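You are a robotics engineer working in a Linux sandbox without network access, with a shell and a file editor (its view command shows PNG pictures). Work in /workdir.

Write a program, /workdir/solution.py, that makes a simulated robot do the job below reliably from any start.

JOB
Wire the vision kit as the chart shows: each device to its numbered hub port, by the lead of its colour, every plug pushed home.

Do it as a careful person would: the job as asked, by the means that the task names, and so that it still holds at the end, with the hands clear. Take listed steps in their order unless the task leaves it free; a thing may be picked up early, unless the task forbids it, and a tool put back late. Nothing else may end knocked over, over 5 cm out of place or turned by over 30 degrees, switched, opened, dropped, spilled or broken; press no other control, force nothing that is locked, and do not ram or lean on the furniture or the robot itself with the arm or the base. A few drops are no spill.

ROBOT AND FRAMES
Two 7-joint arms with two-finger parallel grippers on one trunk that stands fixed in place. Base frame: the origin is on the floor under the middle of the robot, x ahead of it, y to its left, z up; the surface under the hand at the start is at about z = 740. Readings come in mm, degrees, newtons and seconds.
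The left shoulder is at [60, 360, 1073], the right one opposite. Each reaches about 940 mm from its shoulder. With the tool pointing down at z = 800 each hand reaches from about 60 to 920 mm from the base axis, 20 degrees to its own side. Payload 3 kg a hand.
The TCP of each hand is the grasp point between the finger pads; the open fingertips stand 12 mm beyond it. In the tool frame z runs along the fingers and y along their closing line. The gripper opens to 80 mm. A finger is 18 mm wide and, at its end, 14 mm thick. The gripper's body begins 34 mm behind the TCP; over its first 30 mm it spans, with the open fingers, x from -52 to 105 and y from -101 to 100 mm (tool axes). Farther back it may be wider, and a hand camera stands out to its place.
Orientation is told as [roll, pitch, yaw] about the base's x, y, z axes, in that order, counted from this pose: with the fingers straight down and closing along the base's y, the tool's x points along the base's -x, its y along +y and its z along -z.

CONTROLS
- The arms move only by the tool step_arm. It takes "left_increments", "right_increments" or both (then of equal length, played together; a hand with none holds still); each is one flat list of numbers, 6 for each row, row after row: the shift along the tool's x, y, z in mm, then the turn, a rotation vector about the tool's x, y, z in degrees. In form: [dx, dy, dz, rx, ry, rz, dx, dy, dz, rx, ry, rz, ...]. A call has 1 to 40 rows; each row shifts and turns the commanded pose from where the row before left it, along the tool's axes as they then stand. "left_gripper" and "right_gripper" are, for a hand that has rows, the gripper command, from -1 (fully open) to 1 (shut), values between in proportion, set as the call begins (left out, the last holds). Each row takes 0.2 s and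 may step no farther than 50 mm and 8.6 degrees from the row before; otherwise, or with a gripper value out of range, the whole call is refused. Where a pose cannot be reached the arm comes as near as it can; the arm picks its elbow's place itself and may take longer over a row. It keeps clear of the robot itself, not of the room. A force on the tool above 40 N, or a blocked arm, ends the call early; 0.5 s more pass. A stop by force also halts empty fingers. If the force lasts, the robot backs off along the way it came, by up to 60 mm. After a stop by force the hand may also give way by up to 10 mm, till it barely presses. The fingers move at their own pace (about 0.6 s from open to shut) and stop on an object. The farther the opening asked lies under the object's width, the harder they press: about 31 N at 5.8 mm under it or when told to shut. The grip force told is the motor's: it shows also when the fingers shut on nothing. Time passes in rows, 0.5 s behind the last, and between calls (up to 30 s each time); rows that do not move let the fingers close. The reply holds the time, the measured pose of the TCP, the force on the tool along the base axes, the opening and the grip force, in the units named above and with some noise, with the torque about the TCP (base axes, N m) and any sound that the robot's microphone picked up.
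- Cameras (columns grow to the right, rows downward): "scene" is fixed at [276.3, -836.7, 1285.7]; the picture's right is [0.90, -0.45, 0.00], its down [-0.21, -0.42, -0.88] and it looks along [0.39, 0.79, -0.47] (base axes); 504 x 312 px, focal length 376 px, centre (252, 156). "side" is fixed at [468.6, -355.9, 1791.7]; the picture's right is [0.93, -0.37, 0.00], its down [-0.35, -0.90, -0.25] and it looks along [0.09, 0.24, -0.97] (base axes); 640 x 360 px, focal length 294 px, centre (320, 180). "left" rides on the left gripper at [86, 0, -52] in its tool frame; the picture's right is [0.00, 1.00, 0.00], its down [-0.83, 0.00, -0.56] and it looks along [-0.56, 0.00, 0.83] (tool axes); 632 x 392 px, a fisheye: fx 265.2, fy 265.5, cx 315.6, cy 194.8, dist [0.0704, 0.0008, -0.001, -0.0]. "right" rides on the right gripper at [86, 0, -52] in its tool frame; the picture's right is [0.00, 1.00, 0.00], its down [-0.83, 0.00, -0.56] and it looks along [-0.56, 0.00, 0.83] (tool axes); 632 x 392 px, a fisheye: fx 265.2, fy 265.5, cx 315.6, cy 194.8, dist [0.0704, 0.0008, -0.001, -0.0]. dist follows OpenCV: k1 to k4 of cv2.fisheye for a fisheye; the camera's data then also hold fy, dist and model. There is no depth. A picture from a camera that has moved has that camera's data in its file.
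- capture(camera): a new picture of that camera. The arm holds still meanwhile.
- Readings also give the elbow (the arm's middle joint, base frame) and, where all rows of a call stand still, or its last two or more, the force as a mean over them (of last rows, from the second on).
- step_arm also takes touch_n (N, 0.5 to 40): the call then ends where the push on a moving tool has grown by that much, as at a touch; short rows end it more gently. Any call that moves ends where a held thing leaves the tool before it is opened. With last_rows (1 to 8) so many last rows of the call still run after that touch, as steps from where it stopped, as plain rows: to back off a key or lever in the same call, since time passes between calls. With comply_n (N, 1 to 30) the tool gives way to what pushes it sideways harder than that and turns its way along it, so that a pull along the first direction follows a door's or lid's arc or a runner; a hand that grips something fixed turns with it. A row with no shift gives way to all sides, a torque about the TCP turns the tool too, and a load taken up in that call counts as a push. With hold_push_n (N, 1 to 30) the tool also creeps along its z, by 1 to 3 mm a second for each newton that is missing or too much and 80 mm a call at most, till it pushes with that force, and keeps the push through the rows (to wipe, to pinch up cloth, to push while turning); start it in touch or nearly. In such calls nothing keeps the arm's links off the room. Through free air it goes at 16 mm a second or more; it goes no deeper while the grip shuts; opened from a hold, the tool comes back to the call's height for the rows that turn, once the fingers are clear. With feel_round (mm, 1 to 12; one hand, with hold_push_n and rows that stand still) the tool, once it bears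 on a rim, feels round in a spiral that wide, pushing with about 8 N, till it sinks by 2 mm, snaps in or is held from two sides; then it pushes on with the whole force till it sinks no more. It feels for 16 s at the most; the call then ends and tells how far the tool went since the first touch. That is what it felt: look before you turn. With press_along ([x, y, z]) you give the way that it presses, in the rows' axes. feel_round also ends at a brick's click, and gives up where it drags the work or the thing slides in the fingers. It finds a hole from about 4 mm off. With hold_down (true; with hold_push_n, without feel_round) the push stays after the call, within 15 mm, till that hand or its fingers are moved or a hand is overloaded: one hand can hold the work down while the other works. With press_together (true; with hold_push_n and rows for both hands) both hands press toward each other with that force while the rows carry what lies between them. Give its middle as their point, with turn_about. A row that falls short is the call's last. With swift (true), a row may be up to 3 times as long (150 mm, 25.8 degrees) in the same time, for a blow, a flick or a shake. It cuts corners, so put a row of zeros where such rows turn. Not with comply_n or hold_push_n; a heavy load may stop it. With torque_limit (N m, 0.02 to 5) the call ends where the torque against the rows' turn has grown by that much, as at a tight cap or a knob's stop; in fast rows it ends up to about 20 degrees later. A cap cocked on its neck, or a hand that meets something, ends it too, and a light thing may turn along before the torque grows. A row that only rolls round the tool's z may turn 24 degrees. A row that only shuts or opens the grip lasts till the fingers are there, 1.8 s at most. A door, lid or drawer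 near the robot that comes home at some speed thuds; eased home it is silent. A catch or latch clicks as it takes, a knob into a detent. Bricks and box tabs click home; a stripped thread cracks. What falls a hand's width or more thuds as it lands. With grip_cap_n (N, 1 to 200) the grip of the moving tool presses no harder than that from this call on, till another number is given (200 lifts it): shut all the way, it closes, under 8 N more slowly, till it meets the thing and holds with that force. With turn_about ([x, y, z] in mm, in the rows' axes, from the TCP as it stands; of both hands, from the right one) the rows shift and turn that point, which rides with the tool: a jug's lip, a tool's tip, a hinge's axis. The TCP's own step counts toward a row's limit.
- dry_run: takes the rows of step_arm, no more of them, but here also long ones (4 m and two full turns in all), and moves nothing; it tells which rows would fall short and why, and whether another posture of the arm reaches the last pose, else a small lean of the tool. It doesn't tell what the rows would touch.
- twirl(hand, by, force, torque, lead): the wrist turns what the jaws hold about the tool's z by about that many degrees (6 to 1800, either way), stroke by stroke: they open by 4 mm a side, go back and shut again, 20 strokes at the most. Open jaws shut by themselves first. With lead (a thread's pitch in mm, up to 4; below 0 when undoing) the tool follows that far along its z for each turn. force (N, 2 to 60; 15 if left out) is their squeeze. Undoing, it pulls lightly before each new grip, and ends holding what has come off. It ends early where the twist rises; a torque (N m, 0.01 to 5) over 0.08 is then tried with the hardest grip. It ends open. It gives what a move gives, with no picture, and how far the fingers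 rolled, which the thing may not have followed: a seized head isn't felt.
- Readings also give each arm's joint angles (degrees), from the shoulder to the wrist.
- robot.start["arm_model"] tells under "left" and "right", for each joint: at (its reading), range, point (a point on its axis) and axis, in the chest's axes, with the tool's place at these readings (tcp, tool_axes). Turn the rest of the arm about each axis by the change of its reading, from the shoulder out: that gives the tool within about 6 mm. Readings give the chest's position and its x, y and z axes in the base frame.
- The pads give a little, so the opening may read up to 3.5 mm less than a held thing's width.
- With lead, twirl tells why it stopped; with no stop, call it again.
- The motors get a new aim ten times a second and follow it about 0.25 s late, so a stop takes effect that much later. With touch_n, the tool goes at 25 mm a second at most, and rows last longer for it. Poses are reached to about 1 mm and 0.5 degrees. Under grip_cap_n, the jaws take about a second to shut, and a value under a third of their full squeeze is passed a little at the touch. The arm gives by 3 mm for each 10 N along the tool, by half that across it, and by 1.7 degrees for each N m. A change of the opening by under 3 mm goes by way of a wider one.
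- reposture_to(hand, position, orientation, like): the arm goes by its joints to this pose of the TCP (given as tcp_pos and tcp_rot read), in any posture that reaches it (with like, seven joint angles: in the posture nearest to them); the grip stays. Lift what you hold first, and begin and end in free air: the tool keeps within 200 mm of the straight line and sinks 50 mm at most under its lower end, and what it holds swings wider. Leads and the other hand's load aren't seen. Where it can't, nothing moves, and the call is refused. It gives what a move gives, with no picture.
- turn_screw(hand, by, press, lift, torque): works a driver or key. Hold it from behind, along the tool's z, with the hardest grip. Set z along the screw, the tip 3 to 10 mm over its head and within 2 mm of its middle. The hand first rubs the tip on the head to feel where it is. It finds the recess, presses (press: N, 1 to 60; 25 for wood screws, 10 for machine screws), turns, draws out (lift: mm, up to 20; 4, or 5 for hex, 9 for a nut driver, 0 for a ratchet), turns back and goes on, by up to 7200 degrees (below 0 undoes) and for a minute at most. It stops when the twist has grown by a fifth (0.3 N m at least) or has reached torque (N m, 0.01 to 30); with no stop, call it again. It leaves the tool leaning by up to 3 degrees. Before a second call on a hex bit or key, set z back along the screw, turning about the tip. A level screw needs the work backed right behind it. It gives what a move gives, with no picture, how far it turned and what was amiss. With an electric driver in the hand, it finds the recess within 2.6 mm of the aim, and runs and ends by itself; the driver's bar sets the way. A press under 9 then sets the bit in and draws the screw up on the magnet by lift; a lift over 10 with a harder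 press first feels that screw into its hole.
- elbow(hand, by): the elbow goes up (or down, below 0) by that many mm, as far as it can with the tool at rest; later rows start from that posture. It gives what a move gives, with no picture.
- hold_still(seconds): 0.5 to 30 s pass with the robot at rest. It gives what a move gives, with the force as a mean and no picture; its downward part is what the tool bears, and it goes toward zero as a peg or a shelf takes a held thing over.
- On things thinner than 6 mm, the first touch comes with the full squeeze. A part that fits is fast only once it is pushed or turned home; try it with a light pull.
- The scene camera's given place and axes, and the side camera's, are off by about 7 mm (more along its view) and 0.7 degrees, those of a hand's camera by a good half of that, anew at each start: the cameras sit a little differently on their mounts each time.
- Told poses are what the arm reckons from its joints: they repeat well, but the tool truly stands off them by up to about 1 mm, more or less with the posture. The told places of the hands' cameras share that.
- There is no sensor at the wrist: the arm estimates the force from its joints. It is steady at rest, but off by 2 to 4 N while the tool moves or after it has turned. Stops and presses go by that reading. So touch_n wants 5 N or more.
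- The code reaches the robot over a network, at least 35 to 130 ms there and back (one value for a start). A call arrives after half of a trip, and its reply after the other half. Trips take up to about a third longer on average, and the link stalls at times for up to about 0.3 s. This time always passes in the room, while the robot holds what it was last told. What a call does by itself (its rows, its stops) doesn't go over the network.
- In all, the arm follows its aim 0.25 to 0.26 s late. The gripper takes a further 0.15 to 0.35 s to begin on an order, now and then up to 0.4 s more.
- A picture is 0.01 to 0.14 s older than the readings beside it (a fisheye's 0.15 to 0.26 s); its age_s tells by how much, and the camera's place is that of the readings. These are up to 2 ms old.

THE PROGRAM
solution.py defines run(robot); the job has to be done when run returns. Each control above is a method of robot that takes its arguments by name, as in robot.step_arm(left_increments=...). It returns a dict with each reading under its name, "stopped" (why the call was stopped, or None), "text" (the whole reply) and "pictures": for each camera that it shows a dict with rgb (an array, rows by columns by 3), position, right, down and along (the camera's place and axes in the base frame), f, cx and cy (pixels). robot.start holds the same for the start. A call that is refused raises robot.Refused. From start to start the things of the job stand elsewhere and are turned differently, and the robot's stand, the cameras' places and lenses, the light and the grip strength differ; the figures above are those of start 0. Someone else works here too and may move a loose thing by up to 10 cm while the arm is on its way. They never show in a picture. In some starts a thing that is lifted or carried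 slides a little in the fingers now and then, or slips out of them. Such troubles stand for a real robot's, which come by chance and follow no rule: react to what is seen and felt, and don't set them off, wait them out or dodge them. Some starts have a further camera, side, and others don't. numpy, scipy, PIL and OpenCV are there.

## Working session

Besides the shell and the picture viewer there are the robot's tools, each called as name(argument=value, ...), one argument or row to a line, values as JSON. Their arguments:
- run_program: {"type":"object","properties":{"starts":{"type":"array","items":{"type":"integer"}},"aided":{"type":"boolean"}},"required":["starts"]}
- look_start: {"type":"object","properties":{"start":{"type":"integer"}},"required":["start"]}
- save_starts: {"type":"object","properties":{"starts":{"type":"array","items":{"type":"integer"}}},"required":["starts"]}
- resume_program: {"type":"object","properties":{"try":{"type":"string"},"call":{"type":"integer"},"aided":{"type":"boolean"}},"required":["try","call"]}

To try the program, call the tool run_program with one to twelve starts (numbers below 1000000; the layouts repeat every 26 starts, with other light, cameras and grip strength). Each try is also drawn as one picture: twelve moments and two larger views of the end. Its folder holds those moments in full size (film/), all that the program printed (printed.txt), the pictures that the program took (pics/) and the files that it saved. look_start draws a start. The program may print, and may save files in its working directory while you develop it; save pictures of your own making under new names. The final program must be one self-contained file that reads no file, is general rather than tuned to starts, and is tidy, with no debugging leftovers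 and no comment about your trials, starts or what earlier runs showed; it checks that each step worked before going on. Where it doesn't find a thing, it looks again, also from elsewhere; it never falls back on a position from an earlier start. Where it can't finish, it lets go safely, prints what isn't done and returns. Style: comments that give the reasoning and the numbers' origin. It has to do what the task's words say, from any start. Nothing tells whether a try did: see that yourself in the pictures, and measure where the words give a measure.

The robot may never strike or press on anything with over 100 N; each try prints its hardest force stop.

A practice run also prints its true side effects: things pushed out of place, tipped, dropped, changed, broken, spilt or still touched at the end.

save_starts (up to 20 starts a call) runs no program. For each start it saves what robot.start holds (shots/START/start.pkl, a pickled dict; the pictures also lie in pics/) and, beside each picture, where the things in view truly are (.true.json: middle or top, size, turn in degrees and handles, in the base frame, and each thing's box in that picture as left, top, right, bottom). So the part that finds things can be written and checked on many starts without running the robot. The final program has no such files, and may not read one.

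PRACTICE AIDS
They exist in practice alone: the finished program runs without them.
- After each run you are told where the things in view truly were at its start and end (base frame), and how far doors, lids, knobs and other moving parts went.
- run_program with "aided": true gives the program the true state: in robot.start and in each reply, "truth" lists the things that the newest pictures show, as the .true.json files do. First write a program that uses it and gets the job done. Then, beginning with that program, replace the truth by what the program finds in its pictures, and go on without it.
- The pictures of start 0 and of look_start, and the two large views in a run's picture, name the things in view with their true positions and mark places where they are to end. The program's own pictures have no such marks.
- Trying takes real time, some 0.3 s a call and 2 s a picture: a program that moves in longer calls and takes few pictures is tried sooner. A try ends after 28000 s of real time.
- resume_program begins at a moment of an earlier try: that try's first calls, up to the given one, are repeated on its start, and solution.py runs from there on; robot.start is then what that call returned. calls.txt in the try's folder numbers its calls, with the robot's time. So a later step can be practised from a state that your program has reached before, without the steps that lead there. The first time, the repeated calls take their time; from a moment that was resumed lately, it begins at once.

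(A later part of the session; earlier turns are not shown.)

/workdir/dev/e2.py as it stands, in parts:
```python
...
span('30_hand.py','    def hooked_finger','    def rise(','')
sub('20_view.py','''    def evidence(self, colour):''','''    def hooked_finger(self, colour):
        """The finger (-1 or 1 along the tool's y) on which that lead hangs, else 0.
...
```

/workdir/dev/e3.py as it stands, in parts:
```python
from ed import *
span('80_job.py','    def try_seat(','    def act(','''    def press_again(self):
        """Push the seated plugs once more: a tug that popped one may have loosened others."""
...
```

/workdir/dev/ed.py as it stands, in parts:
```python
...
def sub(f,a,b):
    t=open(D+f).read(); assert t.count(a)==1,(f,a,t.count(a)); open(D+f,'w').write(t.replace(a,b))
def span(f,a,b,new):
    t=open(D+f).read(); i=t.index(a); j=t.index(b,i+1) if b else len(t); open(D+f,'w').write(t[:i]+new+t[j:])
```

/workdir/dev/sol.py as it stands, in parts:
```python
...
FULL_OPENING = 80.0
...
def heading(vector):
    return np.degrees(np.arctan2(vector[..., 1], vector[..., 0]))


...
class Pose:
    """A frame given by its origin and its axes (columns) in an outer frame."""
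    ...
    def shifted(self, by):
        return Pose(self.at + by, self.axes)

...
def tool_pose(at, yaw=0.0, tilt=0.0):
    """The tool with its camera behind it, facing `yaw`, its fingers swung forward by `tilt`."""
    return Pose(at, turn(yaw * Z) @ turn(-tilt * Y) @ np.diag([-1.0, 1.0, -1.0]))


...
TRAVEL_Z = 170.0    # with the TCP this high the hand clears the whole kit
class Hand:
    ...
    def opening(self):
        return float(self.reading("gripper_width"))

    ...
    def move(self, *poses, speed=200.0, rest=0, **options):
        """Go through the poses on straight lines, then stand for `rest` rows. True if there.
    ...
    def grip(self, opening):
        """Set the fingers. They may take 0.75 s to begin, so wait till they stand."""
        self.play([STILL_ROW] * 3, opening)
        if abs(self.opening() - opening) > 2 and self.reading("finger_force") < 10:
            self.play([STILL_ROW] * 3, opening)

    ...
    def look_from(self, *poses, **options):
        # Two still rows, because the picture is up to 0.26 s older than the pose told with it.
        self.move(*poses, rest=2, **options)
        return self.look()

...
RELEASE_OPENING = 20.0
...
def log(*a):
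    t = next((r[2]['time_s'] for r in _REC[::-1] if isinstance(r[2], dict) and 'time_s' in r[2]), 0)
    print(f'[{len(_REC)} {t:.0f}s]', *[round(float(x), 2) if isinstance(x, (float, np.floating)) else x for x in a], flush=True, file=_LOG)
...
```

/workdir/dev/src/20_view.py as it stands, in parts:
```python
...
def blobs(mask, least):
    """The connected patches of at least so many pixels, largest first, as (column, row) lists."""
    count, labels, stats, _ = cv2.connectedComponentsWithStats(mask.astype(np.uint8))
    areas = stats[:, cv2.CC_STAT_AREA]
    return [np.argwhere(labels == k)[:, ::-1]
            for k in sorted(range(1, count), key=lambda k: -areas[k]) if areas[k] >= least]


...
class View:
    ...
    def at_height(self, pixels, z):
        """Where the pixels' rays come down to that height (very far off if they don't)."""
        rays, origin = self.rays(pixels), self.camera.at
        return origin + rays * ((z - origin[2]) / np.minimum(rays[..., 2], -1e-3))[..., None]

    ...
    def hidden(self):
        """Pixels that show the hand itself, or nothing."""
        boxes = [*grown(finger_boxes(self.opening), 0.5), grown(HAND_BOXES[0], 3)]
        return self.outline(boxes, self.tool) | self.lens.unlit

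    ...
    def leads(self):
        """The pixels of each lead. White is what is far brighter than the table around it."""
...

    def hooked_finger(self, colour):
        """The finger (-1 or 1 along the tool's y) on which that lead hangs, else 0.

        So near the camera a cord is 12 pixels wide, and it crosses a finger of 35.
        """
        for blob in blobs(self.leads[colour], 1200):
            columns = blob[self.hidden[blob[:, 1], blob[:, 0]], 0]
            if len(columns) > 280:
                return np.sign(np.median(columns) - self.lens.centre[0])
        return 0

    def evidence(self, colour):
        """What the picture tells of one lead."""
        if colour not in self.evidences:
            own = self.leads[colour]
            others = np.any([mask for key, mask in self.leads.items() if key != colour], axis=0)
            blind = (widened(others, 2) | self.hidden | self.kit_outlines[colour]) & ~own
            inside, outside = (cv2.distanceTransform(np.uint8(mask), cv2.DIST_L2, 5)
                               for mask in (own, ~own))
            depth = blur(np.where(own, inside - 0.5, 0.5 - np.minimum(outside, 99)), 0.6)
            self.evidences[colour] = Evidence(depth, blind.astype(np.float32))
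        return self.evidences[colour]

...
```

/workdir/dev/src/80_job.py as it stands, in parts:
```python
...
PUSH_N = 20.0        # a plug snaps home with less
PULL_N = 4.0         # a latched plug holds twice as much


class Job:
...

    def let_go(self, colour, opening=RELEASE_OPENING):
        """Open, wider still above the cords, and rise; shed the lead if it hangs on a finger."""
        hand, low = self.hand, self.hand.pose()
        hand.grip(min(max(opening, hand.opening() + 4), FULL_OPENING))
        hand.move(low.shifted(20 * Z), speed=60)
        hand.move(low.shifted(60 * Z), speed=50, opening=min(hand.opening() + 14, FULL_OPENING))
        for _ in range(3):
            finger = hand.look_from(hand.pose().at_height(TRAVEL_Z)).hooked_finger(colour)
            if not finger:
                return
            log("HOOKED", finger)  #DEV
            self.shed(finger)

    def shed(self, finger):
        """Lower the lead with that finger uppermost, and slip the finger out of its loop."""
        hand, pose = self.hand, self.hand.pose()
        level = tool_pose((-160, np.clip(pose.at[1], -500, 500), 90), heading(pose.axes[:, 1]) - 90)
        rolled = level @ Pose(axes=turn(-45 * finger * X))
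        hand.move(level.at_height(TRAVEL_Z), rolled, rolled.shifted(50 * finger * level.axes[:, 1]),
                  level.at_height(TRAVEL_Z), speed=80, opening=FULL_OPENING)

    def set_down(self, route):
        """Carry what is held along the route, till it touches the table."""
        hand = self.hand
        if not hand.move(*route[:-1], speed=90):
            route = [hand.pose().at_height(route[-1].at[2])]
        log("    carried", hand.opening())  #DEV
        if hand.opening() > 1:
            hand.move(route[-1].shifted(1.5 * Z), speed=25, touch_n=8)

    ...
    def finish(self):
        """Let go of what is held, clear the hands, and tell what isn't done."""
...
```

```bash
cd /workdir/dev && cat src/70_plan.py
```

```text
# --------------------------------------------------------------------------------------------
# Choosing an action
# --------------------------------------------------------------------------------------------

CARRY_Z = 80.0      # a held plug clears the seated ones and their cords
AISLE_X = -70.0     # the hand, facing the kit, can run along the row here
SWEEP_Z = 200.0     # a trailing cord clears what lies on the table
HANG_Z = 440.0      # a lead that hangs from one plug clears the wired cords
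TRAIL = 280.0       # how far to the side of a carried plug its twin trails
STAND_OFF = 17.0    # from the seat to where a plug is lowered: its pin, and 7.5 mm of doubt
RELEASE_OPENING = 20.0
SPAN = 350.0        # the farthest that a plug is taken from its seated twin
SIDE_LIMIT = 570.0  # no plug is laid nearer than this to the table's ends, at 640

# Where a lead can wait for its turn, by its device's y: the place where its plugs touch down,
# and where its middle is then drawn to. That is 250 mm off, so that its legs trail taut.
LANES = {340: ((0, 535), (-250, 535)), 255: ((-50, 290), (-255, 425)), 170: ((-50, 120), (-255, 255))}

# pose and opening of the hand; held: the plug's pose in the tool frame, None for a cord.
Grasp = namedtuple("Grasp", "cost hand pose opening held")
# route: the hand's poses after the grasp; socket: where they lead, None for the table;
# release: the opening to let go with.
Plan = namedtuple("Plan", "cost plug grasp route socket release", defaults=[None, RELEASE_OPENING])
# hoist: whether the whole lead is to be lifted on the way, or its other plug left to trail.
Task = namedtuple("Task", "cost plug socket hoist")


def lowest(tilt):
    """The TCP's height with the fingertips 1.4 mm above the table, clear of the arm's error."""
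    return 1.4 + FINGERTIP * np.cos(np.radians(tilt)) + 9 * abs(np.sin(np.radians(tilt)))


def jaw_boxes(opening):
    """The fingers and the room that they sweep as they shut."""
    boxes = finger_boxes(opening)[1::2]
    boxes[:, 0, 1] = -boxes[:, 1, 1]
    return boxes


def along(poses, shift=12, angle=8):
    """Closely spaced poses on the way through these."""
    return [step for first, last in itertools.pairwise(poses)
            for step in first.steps_to(last, shift, angle)]


def knee(plug):
    """Where the plug's stiff leg meets the lead's middle bend, 150 mm down the cord."""
    cord = np.vstack([plug.pose.at, plug.cord[:31]])
    return cord[-1] + unit(cord[-1] - cord[0]) * 5 * (32 - len(cord))


def is_left(plug, plugs):
    """Whether this plug must go to the left of its twin if the lead is not to curl.

    Followed from the left plug, the cord bends counterclockwise. If too little of it is seen,
    the plugs' own places decide.
    """
    def bend(end):
        cord = np.vstack([end.pose.at, end.cord[:55:3]])
        return wrap(np.diff(heading(np.diff(cord, axis=0)))).sum()

    score = bend(plug)
    for twin in plugs:
        if twin is not plug:
            left = plug.pose.axes[:, 1] + twin.pose.axes[:, 1] + Y / 2
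            score += (wrap(heading(plug.pose.axes[:, 0]) - heading(twin.pose.axes[:, 0])) - bend(twin)
                      + 40 * np.sign((plug.pose.at - twin.pose.at) @ left))
    return score > 0


def spine(plug, cord_points):
    """Points along a plug and the first stretch of its cord, with the radius at each."""
    axis = plug.pose.outer(lattice(range(-20, 21, 5), [0], [0]))
    points = np.vstack([axis, plug.cord[:cord_points]])
    return np.column_stack([points, np.where(length(points - plug.pose.at) < 8, PLUG_HALF[1], CORD_RADIUS)])


class Clutter:
    """Bits of lead that the hand has to mind."""

    def __init__(self, *bits):
        bits = np.vstack([np.zeros((0, 4)), *bits])
        self.points, self.radii = bits[:, :3], bits[:, 3]
        self.tree = cKDTree(bits[:, :2])

    def room(self, places):
        """The distance from places to the nearest bit, seen from above."""
        return self.tree.query(places[..., :2])[0]

    def pressed(self, pose, boxes, margin, depth=0.0):
        """How many bits the boxes push down by more than `depth` as they sink to the pose."""
        near = self.tree.query_ball_point(pose.at[:2], 1.3 * np.abs(boxes[..., :2]).max() + 15)
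        swell = (self.radii[near] + margin)[:, None, None, None] * [[-1], [1]]
        enter, leave = ray_span(pose.inner(self.points[near])[:, None], -pose.axes[2], boxes + swell)
        return np.sum((leave > np.maximum(enter, depth)).any(1))

    def lies_on(self, pose):
        """Whether a cord runs over the plug at that pose, so that it would be lifted too."""
        x, y, z = pose.inner(self.points).T
        return np.sum((x > BOOT_END) & (x < PLUG_HALF[0] + 4) & (np.abs(y) < 6) & (z > 4)) > 3


class Planner:
    """Finds the cheapest next action for one lead. A cost of 1 is a slight extra risk."""

    def __init__(self, job, leads, colour):
        self.job, self.leads, self.colour = job, leads, colour
        self.fixed = np.array([*KIT_BOXES, *(PLUG_BOX + seat_of(socket) for socket in job.seated)])
        self.anchors = [socket for socket in job.wiring[colour] if socket in job.seated]
        self.sockets = sorted(job.empty_sockets(colour), key=SOCKETS.get)
        self.plugs = leads[colour].plugs[:len(self.sockets)]
        self.others = [lead for lead in leads.values() if lead.colour != colour]

    def best(self):
        """Do what is due if that can be done well; else bring the lead to where it can."""
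        shifts, plans = self.job.shifts[self.colour], []
        if self.anchors:
            actions = {self.plug_in: 0, self.lay: 5, self.tow: 6}
            plans = [plan._replace(cost=16 - 3 * shifts) for plan in [self.hang_anew()] if plan]
        elif self.colour in self.job.in_the_way:
            actions = {self.set_aside: 0, self.tow: 5, self.lay: 6}
        else:
            # Moved by a plug, its bend would hook a loose lead that lies across it.
            hooks = self.plugs and any(self.leads[self.colour].lies_under(lead.colour) for lead in self.others
                        if len(self.job.empty_sockets(lead.colour)) == 2)
            if hooks: log("    UNDER")  #DEV
            actions = {self.plug_in: 0, self.draw_out: 4, self.lay: 5, self.tow: 6,
                       self.set_aside: -4 if hooks and not shifts else 7}
        tasks = sorted(map(self.task, self.plugs), key=lambda task: task.cost)
        for (action, cost), task in itertools.product(actions.items(), tasks):
            cost += tasks[0].cost if action == self.set_aside else task.cost
            if all(plan.cost > cost for plan in plans) and (plan := action(task)):
                plans.append(plan._replace(cost=plan.cost + cost))
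        log("    plans", [(round(float(t.cost), 1), t.socket, t.hoist) for t in tasks], [(round(float(p.cost), 1), dev_kind(p), int(p.plug.pose.at[1])) for p in plans])  #DEV
        return min(plans, key=lambda plan: plan.cost, default=None)

    def twin_side(self, socket):
        """Which way along y the lead's other socket lies."""
        return np.sign(np.mean([SOCKETS[end] for end in self.job.wiring[self.colour]]) - SOCKETS[socket])

    def task(self, plug):
        """Where that plug is to go, and how, so that its twin comes to lie in the open."""
        if self.anchors:
            return Task(0, plug, self.sockets[0], False)
        socket = self.sockets[1 if is_left(plug, self.plugs) else 0]
        side, others = self.twin_side(socket), Clutter(*(lead.bits for lead in self.others))
        # A hoisted plug swings, so it may come down anywhere along this stretch.
        spots = lattice([-150], SOCKETS[socket] + side * np.arange(140, TRAIL, 20))
        tasks = [Task(2 + np.maximum(50 - others.room(spots), 0).mean() / 4, plug, socket, True)]
        for x, y, _ in (twin.pose.at for twin in self.plugs if twin is not plug):
            aside = side * (y - SOCKETS[socket])
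            if 120 < aside < (np.inf if x < -10 else TRAIL):
                spots = lattice([x], SOCKETS[socket] + side * np.linspace(min(aside, TRAIL), aside, 20))
                tasks.append(Task(max(35 - others.room(spots).min(), 0) / 8, plug, socket, False))
        return min(tasks, key=lambda task: task.cost)

    def clutter(self, plug, cord_points=12):
        """All that lies about, without this plug and the first stretch of its cord."""
        stretch, own = Clutter(spine(plug, cord_points)), self.leads[self.colour].bits
        bits = [own[stretch.room(own) > 8], *(lead.bits for lead in self.others)]
        for twin in (spine(twin, 20) for twin in self.plugs if twin is not plug):
            # Where the other end touches this one, one colour can't show which is on top.
            twin[:, 2] = np.maximum(twin[:, 2], plug.pose.at[2] + PLUG_HALF[2])
            bits += [twin[stretch.room(twin) <= 8]] * 3
        return Clutter(*bits)

    def fits(self, hand, poses, opening, margin=4.0):
        """Whether the arm reaches all poses, with the hand clear of the kit and seated plugs."""
        boxes = np.concatenate([HAND_BOXES, finger_boxes(opening)])
        return all(hand.reaches(pose) and gap(pose, boxes, self.fixed) >= margin for pose in poses)

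    def landing_cost(self, hand, pose, opening, clutter):
        """The cost of lowering the hand to the table at that pose; infinite if it can't be."""
        jaws = jaw_boxes(opening)
        if not self.fits(hand, [pose], opening):
            return np.inf
        caught = clutter.pressed(pose, jaws, 1.0) + clutter.pressed(pose, HAND_BOXES, 0, 20) / 3
        column = (pose.at_height(z) for z in range(35, 140, 20))
        if caught > 2 + self.job.daring or not self.fits(hand, column, opening):
            return np.inf
        return (caught / 3 + min(clutter.pressed(pose, jaws, 5.0) / 15, 1)
                + min(clutter.pressed(pose, HAND_BOXES, 0, 6) / 30, 1.5)
                + 0.7 * (not self.fits(hand, [pose], opening, 8.0)))

    def grasps(self, options, clutter):
        """Those of the (cost, pose, opening, held) options that a hand can take, cheapest first."""
        grasps = []
        for (cost, pose, opening, held), hand in itertools.product(options, self.job.hands):
            cost += self.landing_cost(hand, pose, opening, clutter) + 0.3 * (hand is not self.job.hand)
            # If a lead still lies where it was taken before, that grasp did no good.
            cost += sum(1.5 + 1.5 * (length(pose.turn_to(tried)) < 8)
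                        for tried in self.job.tried if length(pose.at - tried.at) < 10)
            if cost < np.inf:
                grasps.append(Grasp(cost, hand, pose, opening, held))
        return sorted(grasps, key=lambda grasp: grasp.cost)

    def plug_grasps(self, plug, clutter, tilts, facings, ahead):
        """Grasps after which the plug's middle lies so far ahead of the TCP.

        Shutting fingers turn a plug that lies askew, and it slides forward by 0 to 7 mm.
        """
        options = []
        yaw = heading(plug.pose.axes[:, 0])
        for tilt, facing, skew, play in itertools.product(
                tilts, facings, (0, -12, 12, -24, 24, -36, 36, -48, 48), (13, 7)):
            slide = np.interp(abs(skew), (12, 25, 35), (0, 2, 3.5))
            at = plug.pose.at - (ahead - slide) * turn(yaw * Z)[:, 0]
            at[2] = lowest(tilt) + max(at[2] - PLUG_HALF[2] - 0.5, 0)
            pose = tool_pose(at, yaw + facing + skew, tilt)
            square = plug_pose(at - (lowest(tilt) - PLUG_HALF[2]) * Z, yaw + skew) @ Pose(ahead * X)
            cost = abs(skew / 34) ** 3 + (wrap(yaw + facing + skew) / 110) ** 2 + 0.5 * (play < 10)
            options.append((cost + 0.1 * tilts.index(tilt), pose,
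                            2 * PLUG_HALF[1] + play + 0.42 * abs(skew), pose.inverse() @ square))
        return self.grasps(options, clutter)

    def seating(self, hand, held, socket):
        """The hand's pose when the held plug is home, or None if it doesn't fit there.

        At the tall lights the hand is rolled outward till its block passes beside them.
        """
        roll = -32 * np.sign(SOCKETS[socket]) * socket.startswith("LIGHT")
        home = Pose(seat_of(socket), turn(roll * X)) @ held.inverse()
        return home if self.fits(hand, [home], RELEASE_OPENING, 1.5) else None

    def plug_in(self, task):
        """Take the plug straight to its socket.

        With the fingers swung forward by 25 to 28 degrees the gripper stays behind the kit's
        face, and the camera still clears the table.
        """
        plug, socket, clutter = task.plug, task.socket, self.clutter(task.plug)
        if abs(plug.pose.axes[2, 0]) > 0.1 or (clutter.lies_on(plug.pose) and not self.job.daring):
            return None
        for grasp in (grasp for tilt, ahead in ((25, 8.5), (28, 10.5))
                      for grasp in self.plug_grasps(plug, clutter, [tilt], [0], ahead)):
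            home = self.seating(grasp.hand, grasp.held, socket)
            if home is None:
                continue
            if plan := self.carrying(grasp, task, [], home):
                return plan
        return None

    def hang_anew(self):
        """Pull the seated plug out and hoist the lead; that draws its twin out of any corner."""
        socket, grasp = self.anchors[0], self.job.seated[self.anchors[0]]
        task, out = Task(0, seated_plug(socket), socket, True), grasp.pose.shifted(-30 * X)
        plans = (self.carrying(grasp._replace(hand=hand), task, [out], grasp.pose)
                 for hand in (grasp.hand, *self.job.hands) if hand.reaches(grasp.pose))
        return next(filter(None, plans), None)

    def carrying(self, grasp, task, first, home):
        """The plan to carry the plug from the grasp, by the first poses, to before its socket.

        A hoisted lead is brought down in an arc, so that its other plug trails on a taut cord.
        """
        start = [grasp.pose, *first][-1]
        (x, y, _), goal, lift = start.at, SOCKETS[task.socket], TRAVEL_Z
        if task.hoist:
            places = [(-120, y, HANG_Z)] + [
                (AISLE_X - 30 * np.cos(angle), goal + self.twin_side(task.socket) * 370 * (1 - np.sin(angle)),
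                 CARRY_Z + (HANG_Z - CARRY_Z) * np.cos(angle)) for angle in np.radians([0, 22, 45, 67])]
        elif self.anchors:
            places, lift = [(min(x, AISLE_X), y, CARRY_Z)], CARRY_Z
        else:
            places = [(-110, y, SWEEP_Z), (-110, goal, SWEEP_Z)]
        way = [start.at_height(lift),
               *(Pose(at, grasp.held.axes.T) for at in [*places, (AISLE_X, goal, CARRY_Z)])]
        if not self.fits(grasp.hand, along(way, 25), RELEASE_OPENING):
            return None
        ready = home.shifted(-STAND_OFF * X)
        return Plan(grasp.cost, task.plug, grasp, [*first, *way, ready.at_height(CARRY_Z), ready], task.socket)

    def cord_grasps(self, plug, k, clutter):
        """Grasps of the cord at its k-th point behind the plug, where no finger treads on it."""
        at, yaw = plug.cord[k], heading(plug.cord[k - 2] - plug.cord[k + 2])
        own, options = Clutter(self.leads[self.colour].bits), []
        for tilt, facing, skew in lattice((0, 12), (0, 180), (0, -25, 25, -45, 45)):
            pose = tool_pose([*at[:2], max(lowest(tilt), at[2])], yaw + facing + skew, tilt)
            opening = 18 + 0.35 * abs(skew)
            trodden = own.pressed(pose, finger_boxes(opening)[:2], 0.0)
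            options.append((abs(skew) / 50 + tilt / 30 + (wrap(yaw + facing + skew) / 130) ** 2
                            + min(trodden, 3), pose, opening, None))
        return self.grasps(options, clutter)

    def set_aside(self, task):
        """Lift the whole lead by its middle, and lay it in its lane with the plugs forward.

        Dragged there, it would hook the others. The hand draws back as it comes down, so that
        both legs trail side by side and no loop stands up round a finger.
        """
        plug, device_y = task.plug, DEVICES[self.job.wiring[self.colour][0]]
        touch, end = np.multiply(LANES[abs(device_y)], [1, np.sign(device_y)])
        across = heading(touch - end) + (90 if is_left(plug, self.plugs) else -90)
        options = [(grasp.cost + abs(k - 34) / 3, k, grasp)
                   for k in range(24, min(len(plug.cord) - 2, 37))
                   for grasp in self.cord_grasps(plug, k, self.clutter(plug, k + 6))]
        for cost, k, grasp in sorted(options, key=lambda option: option[0]):
            axes = turn((across - heading(plug.cord[k - 2] - plug.cord[k + 2])) * Z) @ grasp.pose.axes
            hanging = 215 + 5 * abs(k - 34)
            route = [grasp.pose.at_height(hanging / 2), *(Pose(at, axes) for at in (
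                (-140, grasp.pose.at[1], hanging + 45), (-140, touch[1], hanging + 45),
                (*touch, hanging + 15), (*(0.08 * touch + 0.92 * end), hanging / 2), (*end, 30),
                (*end, min(lowest(12), grasp.pose.at[2]))))]
            if self.fits(grasp.hand, along(route, 25), RELEASE_OPENING):
                log("      sort", k, across)  #DEV
                return Plan(cost, plug, grasp, route, release=60)
        return None

    def spot_costs(self, socket, places, yaws, clutter):
        """How bad it would be to have the plug for that socket lie at these places and headings."""
        x, y, _ = places.T
        ways = np.column_stack([np.cos(np.radians(yaws)), np.sin(np.radians(yaws)), 0 * x])
        room = np.minimum(clutter.room(places - 8 * ways), clutter.room(places + 15 * ways) + 12)
        # The gripper is 204 mm wide: the more a plug points aside, the farther out it must lie.
        too_near = x + 45 + 0.7 * np.minimum(np.abs(yaws), 90)
        costs = (np.maximum(40 - room, 0) / 6 + np.maximum(too_near, 0) / 15 + (yaws / 100) ** 2
                 + np.maximum(-170 - x, 0) / 25)
        for anchor in self.anchors:
            costs[length(places - seat_of(anchor)) > SPAN] = np.inf
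        costs[np.abs(y) > SIDE_LIMIT] = np.inf
        seat = seat_of(socket)
        hands = [hand for hand in self.job.hands if hand.reaches(tool_pose(seat, 0, 25))]
        for k in np.flatnonzero(costs < np.inf):
            if not any(hand.reaches(tool_pose(places[k] - 25 * hand.side * Y, yaws[k] * 0.75, 25))
                       for hand in hands):
                costs[k] += 4 + abs(y[k] - seat[1]) / 60
        return costs

    def shift_costs(self, task, places, yaws, clutter):
        """The costs of shifting the plug there. If it sprang back before, it is to go farther."""
        shifts = length(places - task.plug.pose.at)
        too_short = 25 * (1 + min(self.job.shifts[self.colour], 3)) - shifts
        return (self.spot_costs(task.socket, places, yaws, clutter)
                + np.maximum(too_short, 0) / 12 + shifts / 150)

    def shift(self, plug, clutter, options):
        """The cheapest of the (cost, grasp, shift, turn) options that can be carried out."""
        wired = Clutter(*(lead.bits for lead in self.others if not self.job.empty_sockets(lead.colour)))
        for cost, grasp, shift, angle in sorted(options, key=lambda option: option[0]):
            goal = Pose(grasp.pose.at + shift, turn(angle * Z) @ grasp.pose.axes)
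            if cost + self.landing_cost(grasp.hand, goal, RELEASE_OPENING, clutter) == np.inf:
                continue
            # A cord that is towed across a wired one may scoop it up and pull its plugs out.
            if not (grasp.held or self.job.daring) and any(
                    wired.pressed(pose.at_height(0), jaw_boxes(4), 0.0) > 2 for pose in along([grasp.pose, goal])):
                continue
            # The lower a lead is carried, the less it lifts of what lies across it.
            for z in (25, 50, CARRY_Z):
                route = [grasp.pose.at_height(max(z, grasp.pose.at[2])), goal.at_height(z), goal]
                way = along(route[:2])
                loads = [pose @ grasp.held for pose in way if grasp.held]
                if (self.fits(grasp.hand, way, RELEASE_OPENING)
                        and all(gap(load, PLUG_BOX[None], self.fixed) > 0 for load in loads)
                        and (z == CARRY_Z or all(clutter.pressed(pose, jaw_boxes(13), 2) < 3
                                                 for pose in way))):
                    return Plan(cost, plug, grasp, route)
        return None

    def any_grasps(self, plug, clutter):
        """A choice of grasps any way round, for a plug that is only to be shifted."""
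        if abs(plug.pose.axes[2, 0]) > 0.6 or (clutter.lies_on(plug.pose) and not self.job.daring):
            return []
        grasps = self.plug_grasps(plug, clutter, [12, 25, 0], [0, 180], 4.0)
        return grasps[::len(grasps) // 8 + 1]

    def draw_out(self, task):
        """Pull a plug that lies beside the row outward, if its cord runs behind the devices."""
        plug, clutter = task.plug, self.clutter(task.plug)
        x, y, _ = plug.pose.at
        if x < -10 or knee(plug)[0] < -40 or not 370 < abs(y) < SIDE_LIMIT - 50:
            return None
        return self.shift(plug, clutter, [(grasp.cost / 2, grasp, (np.sign(y) * SIDE_LIMIT - y) * Y, 0)
                                          for grasp in self.any_grasps(plug, clutter)])

    def lay(self, task):
        """Lay the plug down where it is easier to take.

        However it is let go, a plug comes to point away from its knee, and one that is pushed
        toward the knee springs back.
        """
        clutter = self.clutter(task.plug)
        grasps = self.any_grasps(task.plug, clutter)
        places = lattice(range(-190, -50, 15), task.plug.pose.at[1] + np.arange(-300, 301, 15),
                         [PLUG_HALF[2]])
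        legs = places - knee(task.plug)
        pushed = length(task.plug.pose.at - knee(task.plug)) - length(legs)
        costs = self.shift_costs(task, places, heading(legs), clutter) + np.maximum(pushed, 0) / 25
        options = []
        for grasp, k in itertools.product(grasps, np.argsort(costs)[:150]):
            lying = grasp.pose @ grasp.held
            angle = wrap(heading(legs[k]) - heading(lying.axes[:, 0]))
            options += [(grasp.cost / 2 + costs[k] + abs(askew) / 30, grasp, places[k] - lying.at,
                         angle + askew) for askew in (0, -30, 30)]
        return self.shift(task.plug, clutter, options)

    def tow(self, task):
        """Draw a plug that the fingers can't get at into the open by its cord."""
        plug, plans = task.plug, []
        for k in range(3, min(len(plug.cord) - 2, 38), 3):
            at, clutter = plug.cord[k], self.clutter(plug, k + 10)
            grasps = self.cord_grasps(plug, k, clutter)
            if not grasps:
                continue
            leg = (plug.pose.at - at) * [1, 1, 0]
            asides, lengths = lattice(range(-90, 91, 15), (35, 55, 80, 110)).T
            shifts = np.array([turn(aside * Z) @ unit(-leg) for aside in asides]) * lengths[:, None]
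            # The stiff leg trails like a rod: it swings in behind the pull along a tractrix.
            swings = asides - 2 * np.degrees(np.arctan(
                np.tan(np.radians(asides / 2)) * np.exp(-lengths / (length(leg) + 40))))
            places = plug.pose.at - leg + shifts + [turn(swing * Z) @ leg for swing in swings]
            yaws = wrap(heading(plug.pose.axes[:, 0]) + swings)
            costs = (self.shift_costs(task, places, yaws, clutter) + (asides / 90) ** 2
                     + np.maximum(50 - BENCH_DEPTH - (at + shifts)[:, 0], 0) / 8)
            for anchor in self.anchors:
                # The rest of the cord must stay slack, or it pulls the seated plug out.
                costs[length(at + shifts - seat_of(anchor)) > CORD_LENGTH - 5 * k] = np.inf
            plans.append(self.shift(plug, clutter, [
                (grasp.cost + cost + k / 20, grasp, shift, swing)
                for grasp in grasps[:4] for cost, shift, swing in zip(costs, shifts, swings)]))
        return min(filter(None, plans), key=lambda plan: plan.cost, default=None)
```

```bash
cd /workdir/dev && cat src/60_leads.py && cat xr.py && cat brief.py
```

```text
# --------------------------------------------------------------------------------------------
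# Seeing the leads
# --------------------------------------------------------------------------------------------

# A plug as three convex pieces: the body with its 1.5 mm bevels, the boot, and the cord's start.
BODY_CORNERS = (lattice(*[(-1, 1)] * 3)[:, None] * (PLUG_HALF - 1.5 + 1.5 * np.eye(3))).reshape(-1, 3)
RING = np.array([turn(angle * X) @ Y for angle in range(0, 360, 30)])
PLUG_PIECES = [BODY_CORNERS, np.concatenate([5 * RING - 12 * X, 3 * RING + BOOT_END * X]),
               np.concatenate([CORD_RADIUS * RING + x * X for x in (-15, -45)])]
# Points well inside a plug, and just outside it.
PLUG_CORE = np.concatenate([lattice(range(-10, 11, 4), (-4, 4), [0]),
                            lattice(range(-31, -14, 2), [0], [0])])
PLUG_HALO = np.concatenate([lattice((-8, 0, 8), (-12, 12), [0]), lattice([20], (-5, 0, 5), [0]),
                            lattice((-28, -23), (-8, 8), [0]), [[26, 0, 0]]])

# pose: where the plug lies; cord: the way its cord runs from the boot, a point every 5 mm.
Plug = namedtuple("Plug", "pose cord")


def plug_pose(at, yaw, pitch=0.0):
    return Pose(at, turn(yaw * Z) @ turn(-pitch * Y))


def seated_plug(socket):
    return Plug(Pose(seat_of(socket)), None)


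def centre_line(views, colour):
    """Points along the middle of a lead, and its radius at each.

    Each pixel on the middle of its outline is followed along its ray to the height at which
    the other views see the lead's middle too.
    """
    heights = np.arange(CORD_RADIUS, 75, 1.5)
    found = [np.zeros((0, 4))]
    for view in views:
        depth = view.evidence(colour).depth
        crest = (depth > 0.6) & (depth > cv2.morphologyEx(depth, cv2.MORPH_OPEN, np.ones((3, 3))) + 0.3)
        pixels = np.argwhere(crest)[::2, ::-1]
        if len(pixels) == 0:
            continue
        points = np.stack([view.at_height(pixels, z) for z in heights], 1)
        radii = depth[pixels[:, 1], pixels[:, 0]][:, None] * view.pixel_size(points)
        seen = np.array([other.depth_in(colour, points) for other in views if other is not view])
        misses = np.nan_to_num(np.clip(np.minimum(radii, 6.5) - seen, 0, 8), nan=1.2).mean(0)
        # What no other view confirms is taken to lie on the table, as most of a lead does.
        misses[:, 1:] += 9 * np.isnan(seen).all(0)[:, 1:]
        best = np.arange(len(pixels)), (misses + 0.015 * heights).argmin(1)
        found.append(np.column_stack([points[best], radii[best]])[misses[best] < 2])
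    found = np.concatenate(found)
    x, y, _, radius = found.T
    # The chart, with its drawn leads, stands behind the middle of the row.
    found = found[(x > -BENCH_DEPTH) & (x < np.where(np.abs(y) < 330, 88, 200)) & (np.abs(y) < 630)
                  & (radius < 14)]
    return found[:, :3], found[:, 3]


def plug_likeness(views, colour, places, axes):
    """How much a plug with these axes is seen at each place: 1 at best, about 0.3 on a cord."""
    def filled(points):
        seen = np.array([view.depth_in(colour, places[:, None] + points @ axes.T) for view in views])
        return np.nan_to_num(np.clip(np.fmin.reduce(seen) / 2 + 0.5, 0, 1), nan=0.5).mean(1)

    return 2 * filled(PLUG_CORE) - filled(PLUG_HALO) - 1


def outside_plug(view, pose, pixels):
    """How many mm the pixels lie outside the outline of a plug at that pose."""
    distances = []
    for piece in PLUG_PIECES:
        corners = view.project(pose.outer(piece))
        hull = corners[cv2.convexHull(np.float32(corners), returnPoints=False)[:, 0]]
        outward = unit(np.roll(hull, -1, 0) - hull) @ [[0, -1], [1, 0]]
        distances.append((pixels @ outward.T - (hull * outward).sum(1)).max(1))
    return np.min(distances, axis=0) * view.pixel_size(pose.at)


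def fit_plug(views, colour, pose):
    """Shift and turn a plug till its outline lies on the lead's edge in all views."""
    edges = []
    for view in views:
        depth, blind = view.evidence(colour)
        pixels = np.argwhere((np.abs(depth) < 0.6) & ~widened(blind, 1))[:, ::-1]
        pixels = pixels[length(pixels - view.project(pose.at)) * view.pixel_size(pose.at) < 28]
        edges.append((view, pixels, depth[pixels[:, 1], pixels[:, 0]] * view.pixel_size(pose.at)))

    def errors(v, lying):
        # v[5] takes up an outline that is seen a little too wide or too narrow all round.
        misses = [outside_plug(view, plug_pose(v[:3], *v[3:5]), pixels) + depth - v[5]
                  for view, pixels, depth in edges]
        flat = np.repeat([0.5 * (v[2] - lying), 0.1 * v[4]], 40) if lying else [0.1 * v[4]]
        return np.concatenate([*misses, flat, [0.1 * (v[2] - pose.at[2]), 2 * v[5]]])

    def fitted(guess, tolerance, lying=None):
        return least_squares(errors, guess, args=[lying], loss="cauchy", f_scale=tolerance,
                             x_scale=[1, 1, 2, 5, 8, 0.5], max_nfev=12, ftol=2e-3).x

    v = fitted([*pose.at, heading(pose.axes[:, 0]), 0, 0], 1.5)
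    # The shaded foot of a plug is often missed, which makes it seem up to 5 mm too high.
    lying = next((z for z in (PLUG_HALF[2], SOCKET_Z) if -9 < v[2] - z < 6 and abs(v[4]) < 10), None)
    if lying:
        v[2], v[4] = lying, 0
    v = fitted(v, 0.8, lying)
    return plug_pose(v[:3], *v[3:5])


def follow_cord(points, pose):
    """The cord behind a plug, as far as it can be followed; it may be hidden for 25 mm."""
    cord, way, unseen = [pose.outer(BOOT_END * X)], -pose.axes[:, 0], 0
    # Heights are measured less well than places, so they count less.
    squash = np.array([1, 1, 0.3])
    while unseen <= 5 and len(cord) < CORD_LENGTH / 5:
        ahead = cord[-1] + 5 * way
        near = points[length((points - ahead) * squash) < 4 + unseen]
        unseen = 0 if len(near) else unseen + 1
        if len(near):
            aside = np.median(near, axis=0) - ahead
            ahead = ahead + aside - (aside @ way) * way
        cord.append(ahead)
        way = unit(way + unit((cord[-1] - cord[max(len(cord) - 3, 0)]) * squash))
    return np.array(cord[:len(cord) - unseen])


class Lead:
    """One lead as a few views show it."""

    def __init__(self, views, colour):
        self.views, self.colour = views, colour
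        self.points, self.radii = centre_line(views, colour)

    @cached_property
    def bits(self):
        """The points with their radii. A lead gives a dense line; lone points are mismatches."""
        dense = cKDTree(self.points).query_ball_point(self.points, 6, return_length=True) > 3
        return np.column_stack([self.points, np.clip(self.radii, CORD_RADIUS, PLUG_HALF[1])])[dense]

    def lies_under(self, colour):
        """Whether most views show that other lead running over this one's cord."""
        cord = np.concatenate([np.linspace(plug.cord[:-1], plug.cord[1:], 6).reshape(-1, 3)
                               for plug in self.plugs])
        return np.mean([np.any(view.depth_in(colour, cord) > 1) for view in self.views]) > 0.5

    def fills(self, socket):
        """Whether a plug of this lead sticks in that socket, or the views can't tell."""
        depths = np.array([view.depth_in(self.colour, seat_of(socket) + PLUG_CORE) for view in self.views])
        log("    fills", socket, np.mean(depths < -2), np.mean(depths > 0)) if np.mean(depths < -2) > 0.05 or np.mean(depths > 0) < 0.3 else 0  #DEV
        return np.sum(depths < -2) <= np.sum(depths > 0) / 2

    @cached_property
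    def plugs(self):
        """The plugs that lie about loose: at most two."""
        seats = np.array([seat_of(socket) for socket in SOCKETS])
        thick = self.points[np.argsort(-self.radii)[:np.sum(self.radii > 4.8)]]
        thick = thick[length(thick[:, None] - seats).min(1) > 22]
        nudges = lattice((-8, -4, 0, 4, 8), (-3, 0, 3), [0])
        found = []
        while len(thick):
            group = length((thick - thick[0]) * [1, 1, 0.5]) < 12
            spot, thick = np.median(thick[group], axis=0), thick[~group]
            tries = []
            for yaw in range(0, 360, 15):
                pose = plug_pose(spot, yaw)
                scores = plug_likeness(self.views, self.colour, pose.outer(nudges), pose.axes)
                tries.append((scores.max(), pose @ Pose(nudges[scores.argmax()])))
            score, pose = max(tries, key=lambda tried: tried[0])
            if score > 0.25:
                pose = fit_plug(self.views, self.colour, pose)
                found.append((plug_likeness(self.views, self.colour, pose.at[None], pose.axes)[0], pose))
                thick = thick[(np.abs(pose.inner(thick)) > PLUG_HALF + [6, 0, 10]).any(1)]
        plugs = []
        for score, pose in sorted(found, key=lambda tried: -tried[0]):
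            new = all(length(pose.at - plug.pose.at) > 11 for plug in plugs)
            if score > 0.5 and new and length(pose.at - seats).min() > 15:
                plugs.append(Plug(pose, follow_cord(self.points, pose)))
        log("   ", self.colour, [(round(float(s), 2), *p.at.round().astype(int).tolist(), round(float(heading(p.axes[:, 0]))), round(float(57 * p.axes[2, 0]))) for s, p in found], [len(p.cord) * 5 for p in plugs])  #DEV
        return plugs[:2]


import pickle as _p2, types as _ty
def resumed(robot, cases):
    """A Job on a resumed run, with that run's calibration."""
    def miss(c):
        q = _p2.load(open(f'/workdir/runs/{c[0]}/rec.pkl','rb'))[1][c[1]-1][2]
        return sum(np.abs(np.subtract(q[k], robot.start[k])).sum() for k in ('left_tcp_pos','right_tcp_pos','time_s'))
    case = min(cases, key=miss); start, rec = _p2.load(open(f'/workdir/runs/{case[0]}/rec.pkl','rb'))
    job = Job(_ty.SimpleNamespace(start=start))
    for h,(k,m) in zip(job.hands,_p2.load(open(f'/workdir/runs/{case[0]}/calib.pkl','rb'))):
        h.kit,h.mount,h.robot,h.reply=Pose(*k),Pose(*m),robot,robot.start
    job.wiring={'yellow':('LIGHT A','HUB 1'),'red':('CAMERA','HUB 3'),'white':('INFEED','HUB 4'),'green':('OUTFEED','HUB 2'),'purple':('ENCODER','HUB 5'),'blue':('LIGHT B','HUB 6')}
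    job.loose={c:[] for c in job.wiring}
    for i,(n,kw,q) in enumerate(rec[:case[1]]):
        if n=='step_arm': job.hand=job.hands['right_increments' in kw]
        if isinstance(q,dict) and 'snap' in str(q.get('heard')):
            h=job.hand; h.reply=rec[i+1][2]; pose=h.pose(); h.reply=robot.start
            s=min(SOCKETS,key=lambda s:abs(SOCKETS[s]-pose.at[1]))
            roll=-32*np.sign(SOCKETS[s])*s.startswith('LIGHT')
            job.seated[s]=Grasp(0,h,pose,RELEASE_OPENING,pose.inverse()@Pose(seat_of(s),turn(roll*X)))
    log(case, miss(case))
    return job, case
CASES=[('016_start22',277,'red'),('015_start13',103,'blue'),('015_start15',301,'red'),('015_start23',102,'blue'),('016_start10',432,'recheck'),('016_start20',494,'hang')]
def run(robot):
    job,case=resumed(robot,CASES); hand=job.hand
    if case[2]=='recheck': job.press_again()
    elif case[2]=='hang':
        for _ in range(3):
            if job.empty_sockets('yellow'): job.act('yellow')
    else:
        for _ in range(3):
            f=hand.look_from(hand.pose().at_height(TRAVEL_Z)).hooked_finger(case[2]); log('hooked',f); robot.capture(camera='scene')
            if not f: break
            job.shed(f)
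    job.finish()
import sys,re,os
for run in sys.argv[1:]:
    f=f'/workdir/runs/{run}/log.txt'
    if not os.path.exists(f): f=f.replace('log.','printed.')
    out=[]
    for l in open(f):
        m=re.search(r'ACT (\d+) (\w)\w+ (.*?) (left|right) c(\S+)',l)
        if m: out.append((f'{m[1]}:' if not out or len(out)%4==0 else '')+f"{m[2]}{ {'tow':'~','lay':'_','sort':'^'}.get(m[3]) or m[3][-1 if ' ' in m[3] else 0]}"+('x' if float(m[5])>5 and m[3].isupper() else ''))
        elif (m:=re.search(r'NOPLAN (\w)',l)): out.append(m[1]+'?')
        elif (m:=re.search(r'(FAILED \w+|LOST .*|pop|thud|left the tool|passed its limit)',l)): out.append('['+m[1]+']')
    print(run,' '.join(out))
```

```bash
cd /workdir/dev && cat ed.py && python3 - <<'E'
from ed import *
span('80_job.py','    def let_go(','    def set_down(','''    def let_go(self, colour, opening=RELEASE_OPENING):
        """Open, wider still above the cords, and rise; shed the lead if it hangs on a finger."""
        hand, low = self.hand, self.hand.pose()
        hand.grip(min(max(opening, hand.opening() + 4), FULL_OPENING))
        hand.move(low.shifted(20 * Z), speed=60)
        hand.move(low.shifted(60 * Z), speed=50, opening=min(hand.opening() + 14, FULL_OPENING))
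        for side in (1, -1, 1, -1):
            if not hand.look_from(hand.pose().at_height(TRAVEL_Z)).shows_hooked(colour):
                return
            log("HOOKED")  #DEV
            self.shed(side)

    def shed(self, side):
        """Lay down a lead that hangs on the ledge behind a pad; slip both pads out from under it."""
        hand, pose = self.hand, self.hand.pose()
        low = tool_pose((-170, np.clip(pose.at[1], -500, 500), 30), heading(pose.axes[:, 1]) - 90)
        there, back = (low @ Pose(side * y * Y) for y in (35, -25))
        hand.move(low.at_height(TRAVEL_Z), low, there, back, back.at_height(TRAVEL_Z),
                  speed=80, opening=FULL_OPENING)

''')
span('20_view.py','    def hooked_finger(','    def evidence(','''    def shows_hooked(self, colour):
        """Whether that lead hangs on a finger.

        So near the camera a cord is 12 pixels wide, and it crosses a finger of 35.
        """
        return any(self.hidden[blob[:, 1], blob[:, 0]].sum() > 280
                   for blob in blobs(self.leads[colour], 1200))

''')
sub('80_job.py','PULL_N = 4.0         # a latched plug holds twice as much\n','')
E
sed -n '/def let_go/,/def set_down/p' src/80_job.py
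python3 - <<'E'
s=open('/workdir/dev/xr.py').read()
a=s.index("        for _ in range(3):\n            f=hand")
s=s[:a]+'''        for side in (1,-1,1,-1):
            f=hand.look_from(hand.pose().at_height(TRAVEL_Z)).shows_hooked(case[2]); log('hooked',f); robot.capture(camera='scene')
            if not f: break
            job.shed(side)
    job.finish()
'''
open('/workdir/dev/xr.py','w').write(s)
E
./build.sh dev/xr.py; ls ../runs | tail -12; for r in ../runs/02[0-4]*; do echo $r; head -3 $r/log.txt; done
```

```text
D='/workdir/dev/src/'
def sub(f,a,b):
    t=open(D+f).read(); assert t.count(a)==1,(f,a,t.count(a)); open(D+f,'w').write(t.replace(a,b))
def span(f,a,b,new):
    t=open(D+f).read(); i=t.index(a); j=t.index(b,i+1) if b else len(t); open(D+f,'w').write(t[:i]+new+t[j:])
    def let_go(self, colour, opening=RELEASE_OPENING):
        """Open, wider still above the cords, and rise; shed the lead if it hangs on a finger."""
        hand, low = self.hand, self.hand.pose()
        hand.grip(min(max(opening, hand.opening() + 4), FULL_OPENING))
        hand.move(low.shifted(20 * Z), speed=60)
        hand.move(low.shifted(60 * Z), speed=50, opening=min(hand.opening() + 14, FULL_OPENING))
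        for side in (1, -1, 1, -1):
            if not hand.look_from(hand.pose().at_height(TRAVEL_Z)).shows_hooked(colour):
                return
            log("HOOKED")  #DEV
            self.shed(side)

    def shed(self, side):
        """Lay down a lead that hangs on the ledge behind a pad; slip both pads out from under it."""
        hand, pose = self.hand, self.hand.pose()
        low = tool_pose((-170, np.clip(pose.at[1], -500, 500), 30), heading(pose.axes[:, 1]) - 90)
        there, back = (low @ Pose(side * y * Y) for y in (35, -25))
        hand.move(low.at_height(TRAVEL_Z), low, there, back, back.at_height(TRAVEL_Z),
                  speed=80, opening=FULL_OPENING)

    def set_down(self, route):
016_start3
016_start4
016_start5
016_start6
017_start13
018_start23
019_start10
020_start13
021_start10
022_start23
023_start20
024_start10
../runs/020_start13
[0 0s] ('015_start13', 103, 'blue') 0.4
[2 154s] hooked -1.0
[6 161s] hooked 0
../runs/021_start10
[0 0s] ('016_start10', 432, 'recheck') 1.5
[6 741s]     fills INFEED 0.0 0.22
[12 746s]     fills HUB 4 0.0 0.29
../runs/022_start23
[0 0s] ('015_start23', 102, 'blue') 0.9
[2 156s] hooked 1.0
[6 163s] hooked 1.0
../runs/023_start20
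[0 0s] ('016_start20', 494, 'hang') 0.7
[6 809s]     yellow [(-0.13, 2, 21, 10, -167, -15), (0.12, -19, 78, 45, -158, -3), (-0.39, -20, 78, 54, 1, -47), (0.04, 4, 30, 16, -178, -6), (-0.85, -15, 2, 15, -110, 49)] []
[12 815s]     fills INFEED 0.0 0.19
../runs/024_start10
[0 0s] ('016_start10', 432, 'recheck') 1.5
[6 741s]     fills INFEED 0.0 0.22
[12 747s]     fills INFEED 0.0 0.19
```

resume_program(
  try="runs/015_start23",
  call=102,
)

```text
start 23: the program ran to its end; ended at 174 s after 12 calls; force stops 0; side effects: none; picture: runs/025_start23/film.png
truly, at the start (base frame, mm): yellow lead middle [616.0, -10.0, 743.0]; yellow plug middle [717.0, 51.0, 746.0], turned -71.0 degrees; yellow plug middle [733.0, 6.0, 746.0], turned -71.0 degrees; red lead middle [551.0, 212.0, 743.0]; red plug middle [643.0, 287.0, 746.0], turned -62.0 degrees; red plug middle [665.0, 245.0, 746.0], turned -62.0 degrees; white lead middle [599.0, -200.0, 743.0]; white plug middle [675.0, -111.0, 746.0], turned -52.0 degrees; white plug middle [705.0, -149.0, 746.0], turned -52.0 degrees; green lead middle [673.0, 17.0, 748.0]; green plug middle [695.0, 130.0, 746.0], turned -23.0 degrees; green plug middle [739.0, 112.0, 746.0], turned -23.0 degrees; purple lead middle [665.0, -479.0, 743.0]; purple plug middle [719.0, -374.0, 746.0], turned -39.0 degrees; purple plug middle [756.0, -404.0, 746.0], turned -39.0 degrees; blue lead middle [633.0, -365.0, 743.0]
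truly, at the end (base frame, mm): yellow lead middle [585.0, 421.0, 743.0]; yellow plug middle [687.0, 438.0, 746.0], turned -111.0 degrees; yellow plug middle [706.0, 361.0, 746.0], turned -105.0 degrees; red lead middle [551.0, 212.0, 743.0]; red plug middle [643.0, 287.0, 746.0], turned -62.0 degrees; red plug middle [665.0, 245.0, 746.0], turned -62.0 degrees; white lead middle [599.0, -200.0, 743.0]; white plug middle [675.0, -111.0, 746.0], turned -52.0 degrees; white plug middle [705.0, -149.0, 746.0], turned -52.0 degrees; green lead middle [642.0, 16.0, 746.0]; green plug middle [661.0, 113.0, 746.0], turned -39.0 degrees; green plug middle [737.0, 112.0, 747.0], turned -38.0 degrees; purple lead middle [665.0, -479.0, 743.0]; purple plug middle [719.0, -374.0, 746.0], turned -39.0 degrees; purple plug middle [756.0, -404.0, 746.0], turned -39.0 degrees; blue lead middle [605.0, -494.0, 786.0]
Not done: yellow plug in LIGHT A, yellow plug in HUB 1, red plug in CAMERA, red plug in HUB 3, white plug in INFEED, white plug in HUB 4, green plug in OUTFEED, green plug in HUB 2, purple plug in ENCODER, purple plug in HUB 5, blue plug in LIGHT B, blue plug in HUB 6
```

resume_program(
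  try="runs/015_start13",
  call=103,
)

```text
start 13: the program ran to its end; ended at 165 s after 8 calls; force stops 0; side effects: none; picture: runs/026_start13/film.png
truly, at the start (base frame, mm): yellow lead middle [628.0, -4.0, 743.0]; yellow plug middle [720.0, 70.0, 746.0], turned -63.0 degrees; yellow plug middle [742.0, 28.0, 746.0], turned -63.0 degrees; red lead middle [684.0, 228.0, 743.0]; red plug middle [699.0, 346.0, 746.0], turned -19.0 degrees; red plug middle [744.0, 330.0, 746.0], turned -19.0 degrees; white lead middle [612.0, -154.0, 743.0]; white plug middle [687.0, -63.0, 746.0], turned -51.0 degrees; white plug middle [717.0, -100.0, 746.0], turned -51.0 degrees; green lead middle [570.0, 112.0, 743.0]; green plug middle [668.0, 177.0, 746.0], turned -68.0 degrees; green plug middle [686.0, 132.0, 746.0], turned -68.0 degrees; purple lead middle [688.0, -457.0, 743.0]; purple plug middle [723.0, -344.0, 746.0], turned -29.0 degrees; purple plug middle [765.0, -368.0, 746.0], turned -29.0 degrees; blue lead middle [615.0, -274.0, 743.0]
truly, at the end (base frame, mm): yellow lead middle [585.0, 471.0, 743.0]; yellow plug middle [683.0, 474.0, 746.0], turned -122.0 degrees; yellow plug middle [705.0, 411.0, 746.0], turned -102.0 degrees; red lead middle [684.0, 228.0, 743.0]; red plug middle [699.0, 346.0, 746.0], turned -19.0 degrees; red plug middle [744.0, 330.0, 746.0], turned -19.0 degrees; white lead middle [612.0, -154.0, 743.0]; white plug middle [687.0, -63.0, 746.0], turned -51.0 degrees; white plug middle [717.0, -100.0, 746.0], turned -51.0 degrees; green lead middle [570.0, 112.0, 743.0]; green plug middle [668.0, 177.0, 746.0], turned -68.0 degrees; green plug middle [686.0, 132.0, 746.0], turned -68.0 degrees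; purple lead middle [687.0, -457.0, 743.0]; purple plug middle [723.0, -344.0, 746.0], turned -29.0 degrees; purple plug middle [765.0, -368.0, 746.0], turned -29.0 degrees; blue lead middle [667.0, -621.0, 751.0]
Not done: yellow plug in LIGHT A, yellow plug in HUB 1, red plug in CAMERA, red plug in HUB 3, white plug in INFEED, white plug in HUB 4, green plug in OUTFEED, green plug in HUB 2, purple plug in ENCODER, purple plug in HUB 5, blue plug in LIGHT B, blue plug in HUB 6
```

resume_program(
  try="runs/016_start22",
  call=277,
)

```text
start 22: the program ran to its end; ended at 503 s after 17 calls; force stops 0; side effects: vision red lead is still touched; picture: runs/027_start22/film.png
truly, at the start (base frame, mm): yellow lead middle [661.0, 79.0, 744.0]; yellow plug middle [699.0, 174.0, 746.0], turned -12.0 degrees; yellow plug middle [746.0, 165.0, 746.0], turned -12.0 degrees; red lead middle [693.0, 303.0, 743.0]; red plug middle [730.0, 404.0, 746.0], turned -14.0 degrees; red plug middle [776.0, 393.0, 746.0], turned -14.0 degrees; white lead middle [619.0, -15.0, 743.0]; white plug middle [719.0, 49.0, 746.0], turned -69.0 degrees; white plug middle [736.0, 4.0, 746.0], turned -69.0 degrees; green lead middle [679.0, 141.0, 743.0]; green plug middle [693.0, 258.0, 746.0], turned -18.0 degrees; green plug middle [738.0, 243.0, 746.0], turned -18.0 degrees; purple lead middle [650.0, -253.0, 743.0]; purple plug middle [752.0, -194.0, 746.0], turned -72.0 degrees; purple plug middle [767.0, -240.0, 747.0], turned -72.0 degrees; blue lead middle [606.0, -111.0, 743.0]
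truly, at the end (base frame, mm): yellow lead middle [613.0, 573.0, 743.0]; yellow plug middle [695.0, 656.0, 746.0], turned -40.0 degrees; yellow plug middle [738.0, 550.0, 746.0], turned -60.0 degrees; red lead middle [448.0, 358.0, 993.0]; red plug middle [433.0, 347.0, 868.0], turned 53.0 degrees; red plug middle [468.0, 380.0, 895.0], turned 56.0 degrees; white lead middle [672.0, 123.0, 763.0]; white plug middle [776.0, 220.0, 785.0], turned -90.0 degrees; white plug middle [776.0, 33.0, 785.0], turned -90.0 degrees; green lead middle [677.0, -10.0, 762.0]; green plug middle [776.0, 101.0, 785.0], turned -89.0 degrees; green plug middle [776.0, -120.0, 785.0], turned -90.0 degrees; purple lead middle [674.0, -103.0, 764.0]; purple plug middle [776.0, -1.0, 785.0], turned -90.0 degrees; purple plug middle [776.0, -205.0, 785.0], turned -90.0 degrees; blue lead middle [610.0, -478.0, 743.0]
Not done: yellow plug in LIGHT A, yellow plug in HUB 1, red plug in CAMERA, red plug in HUB 3, blue plug in LIGHT B, blue plug in HUB 6
```

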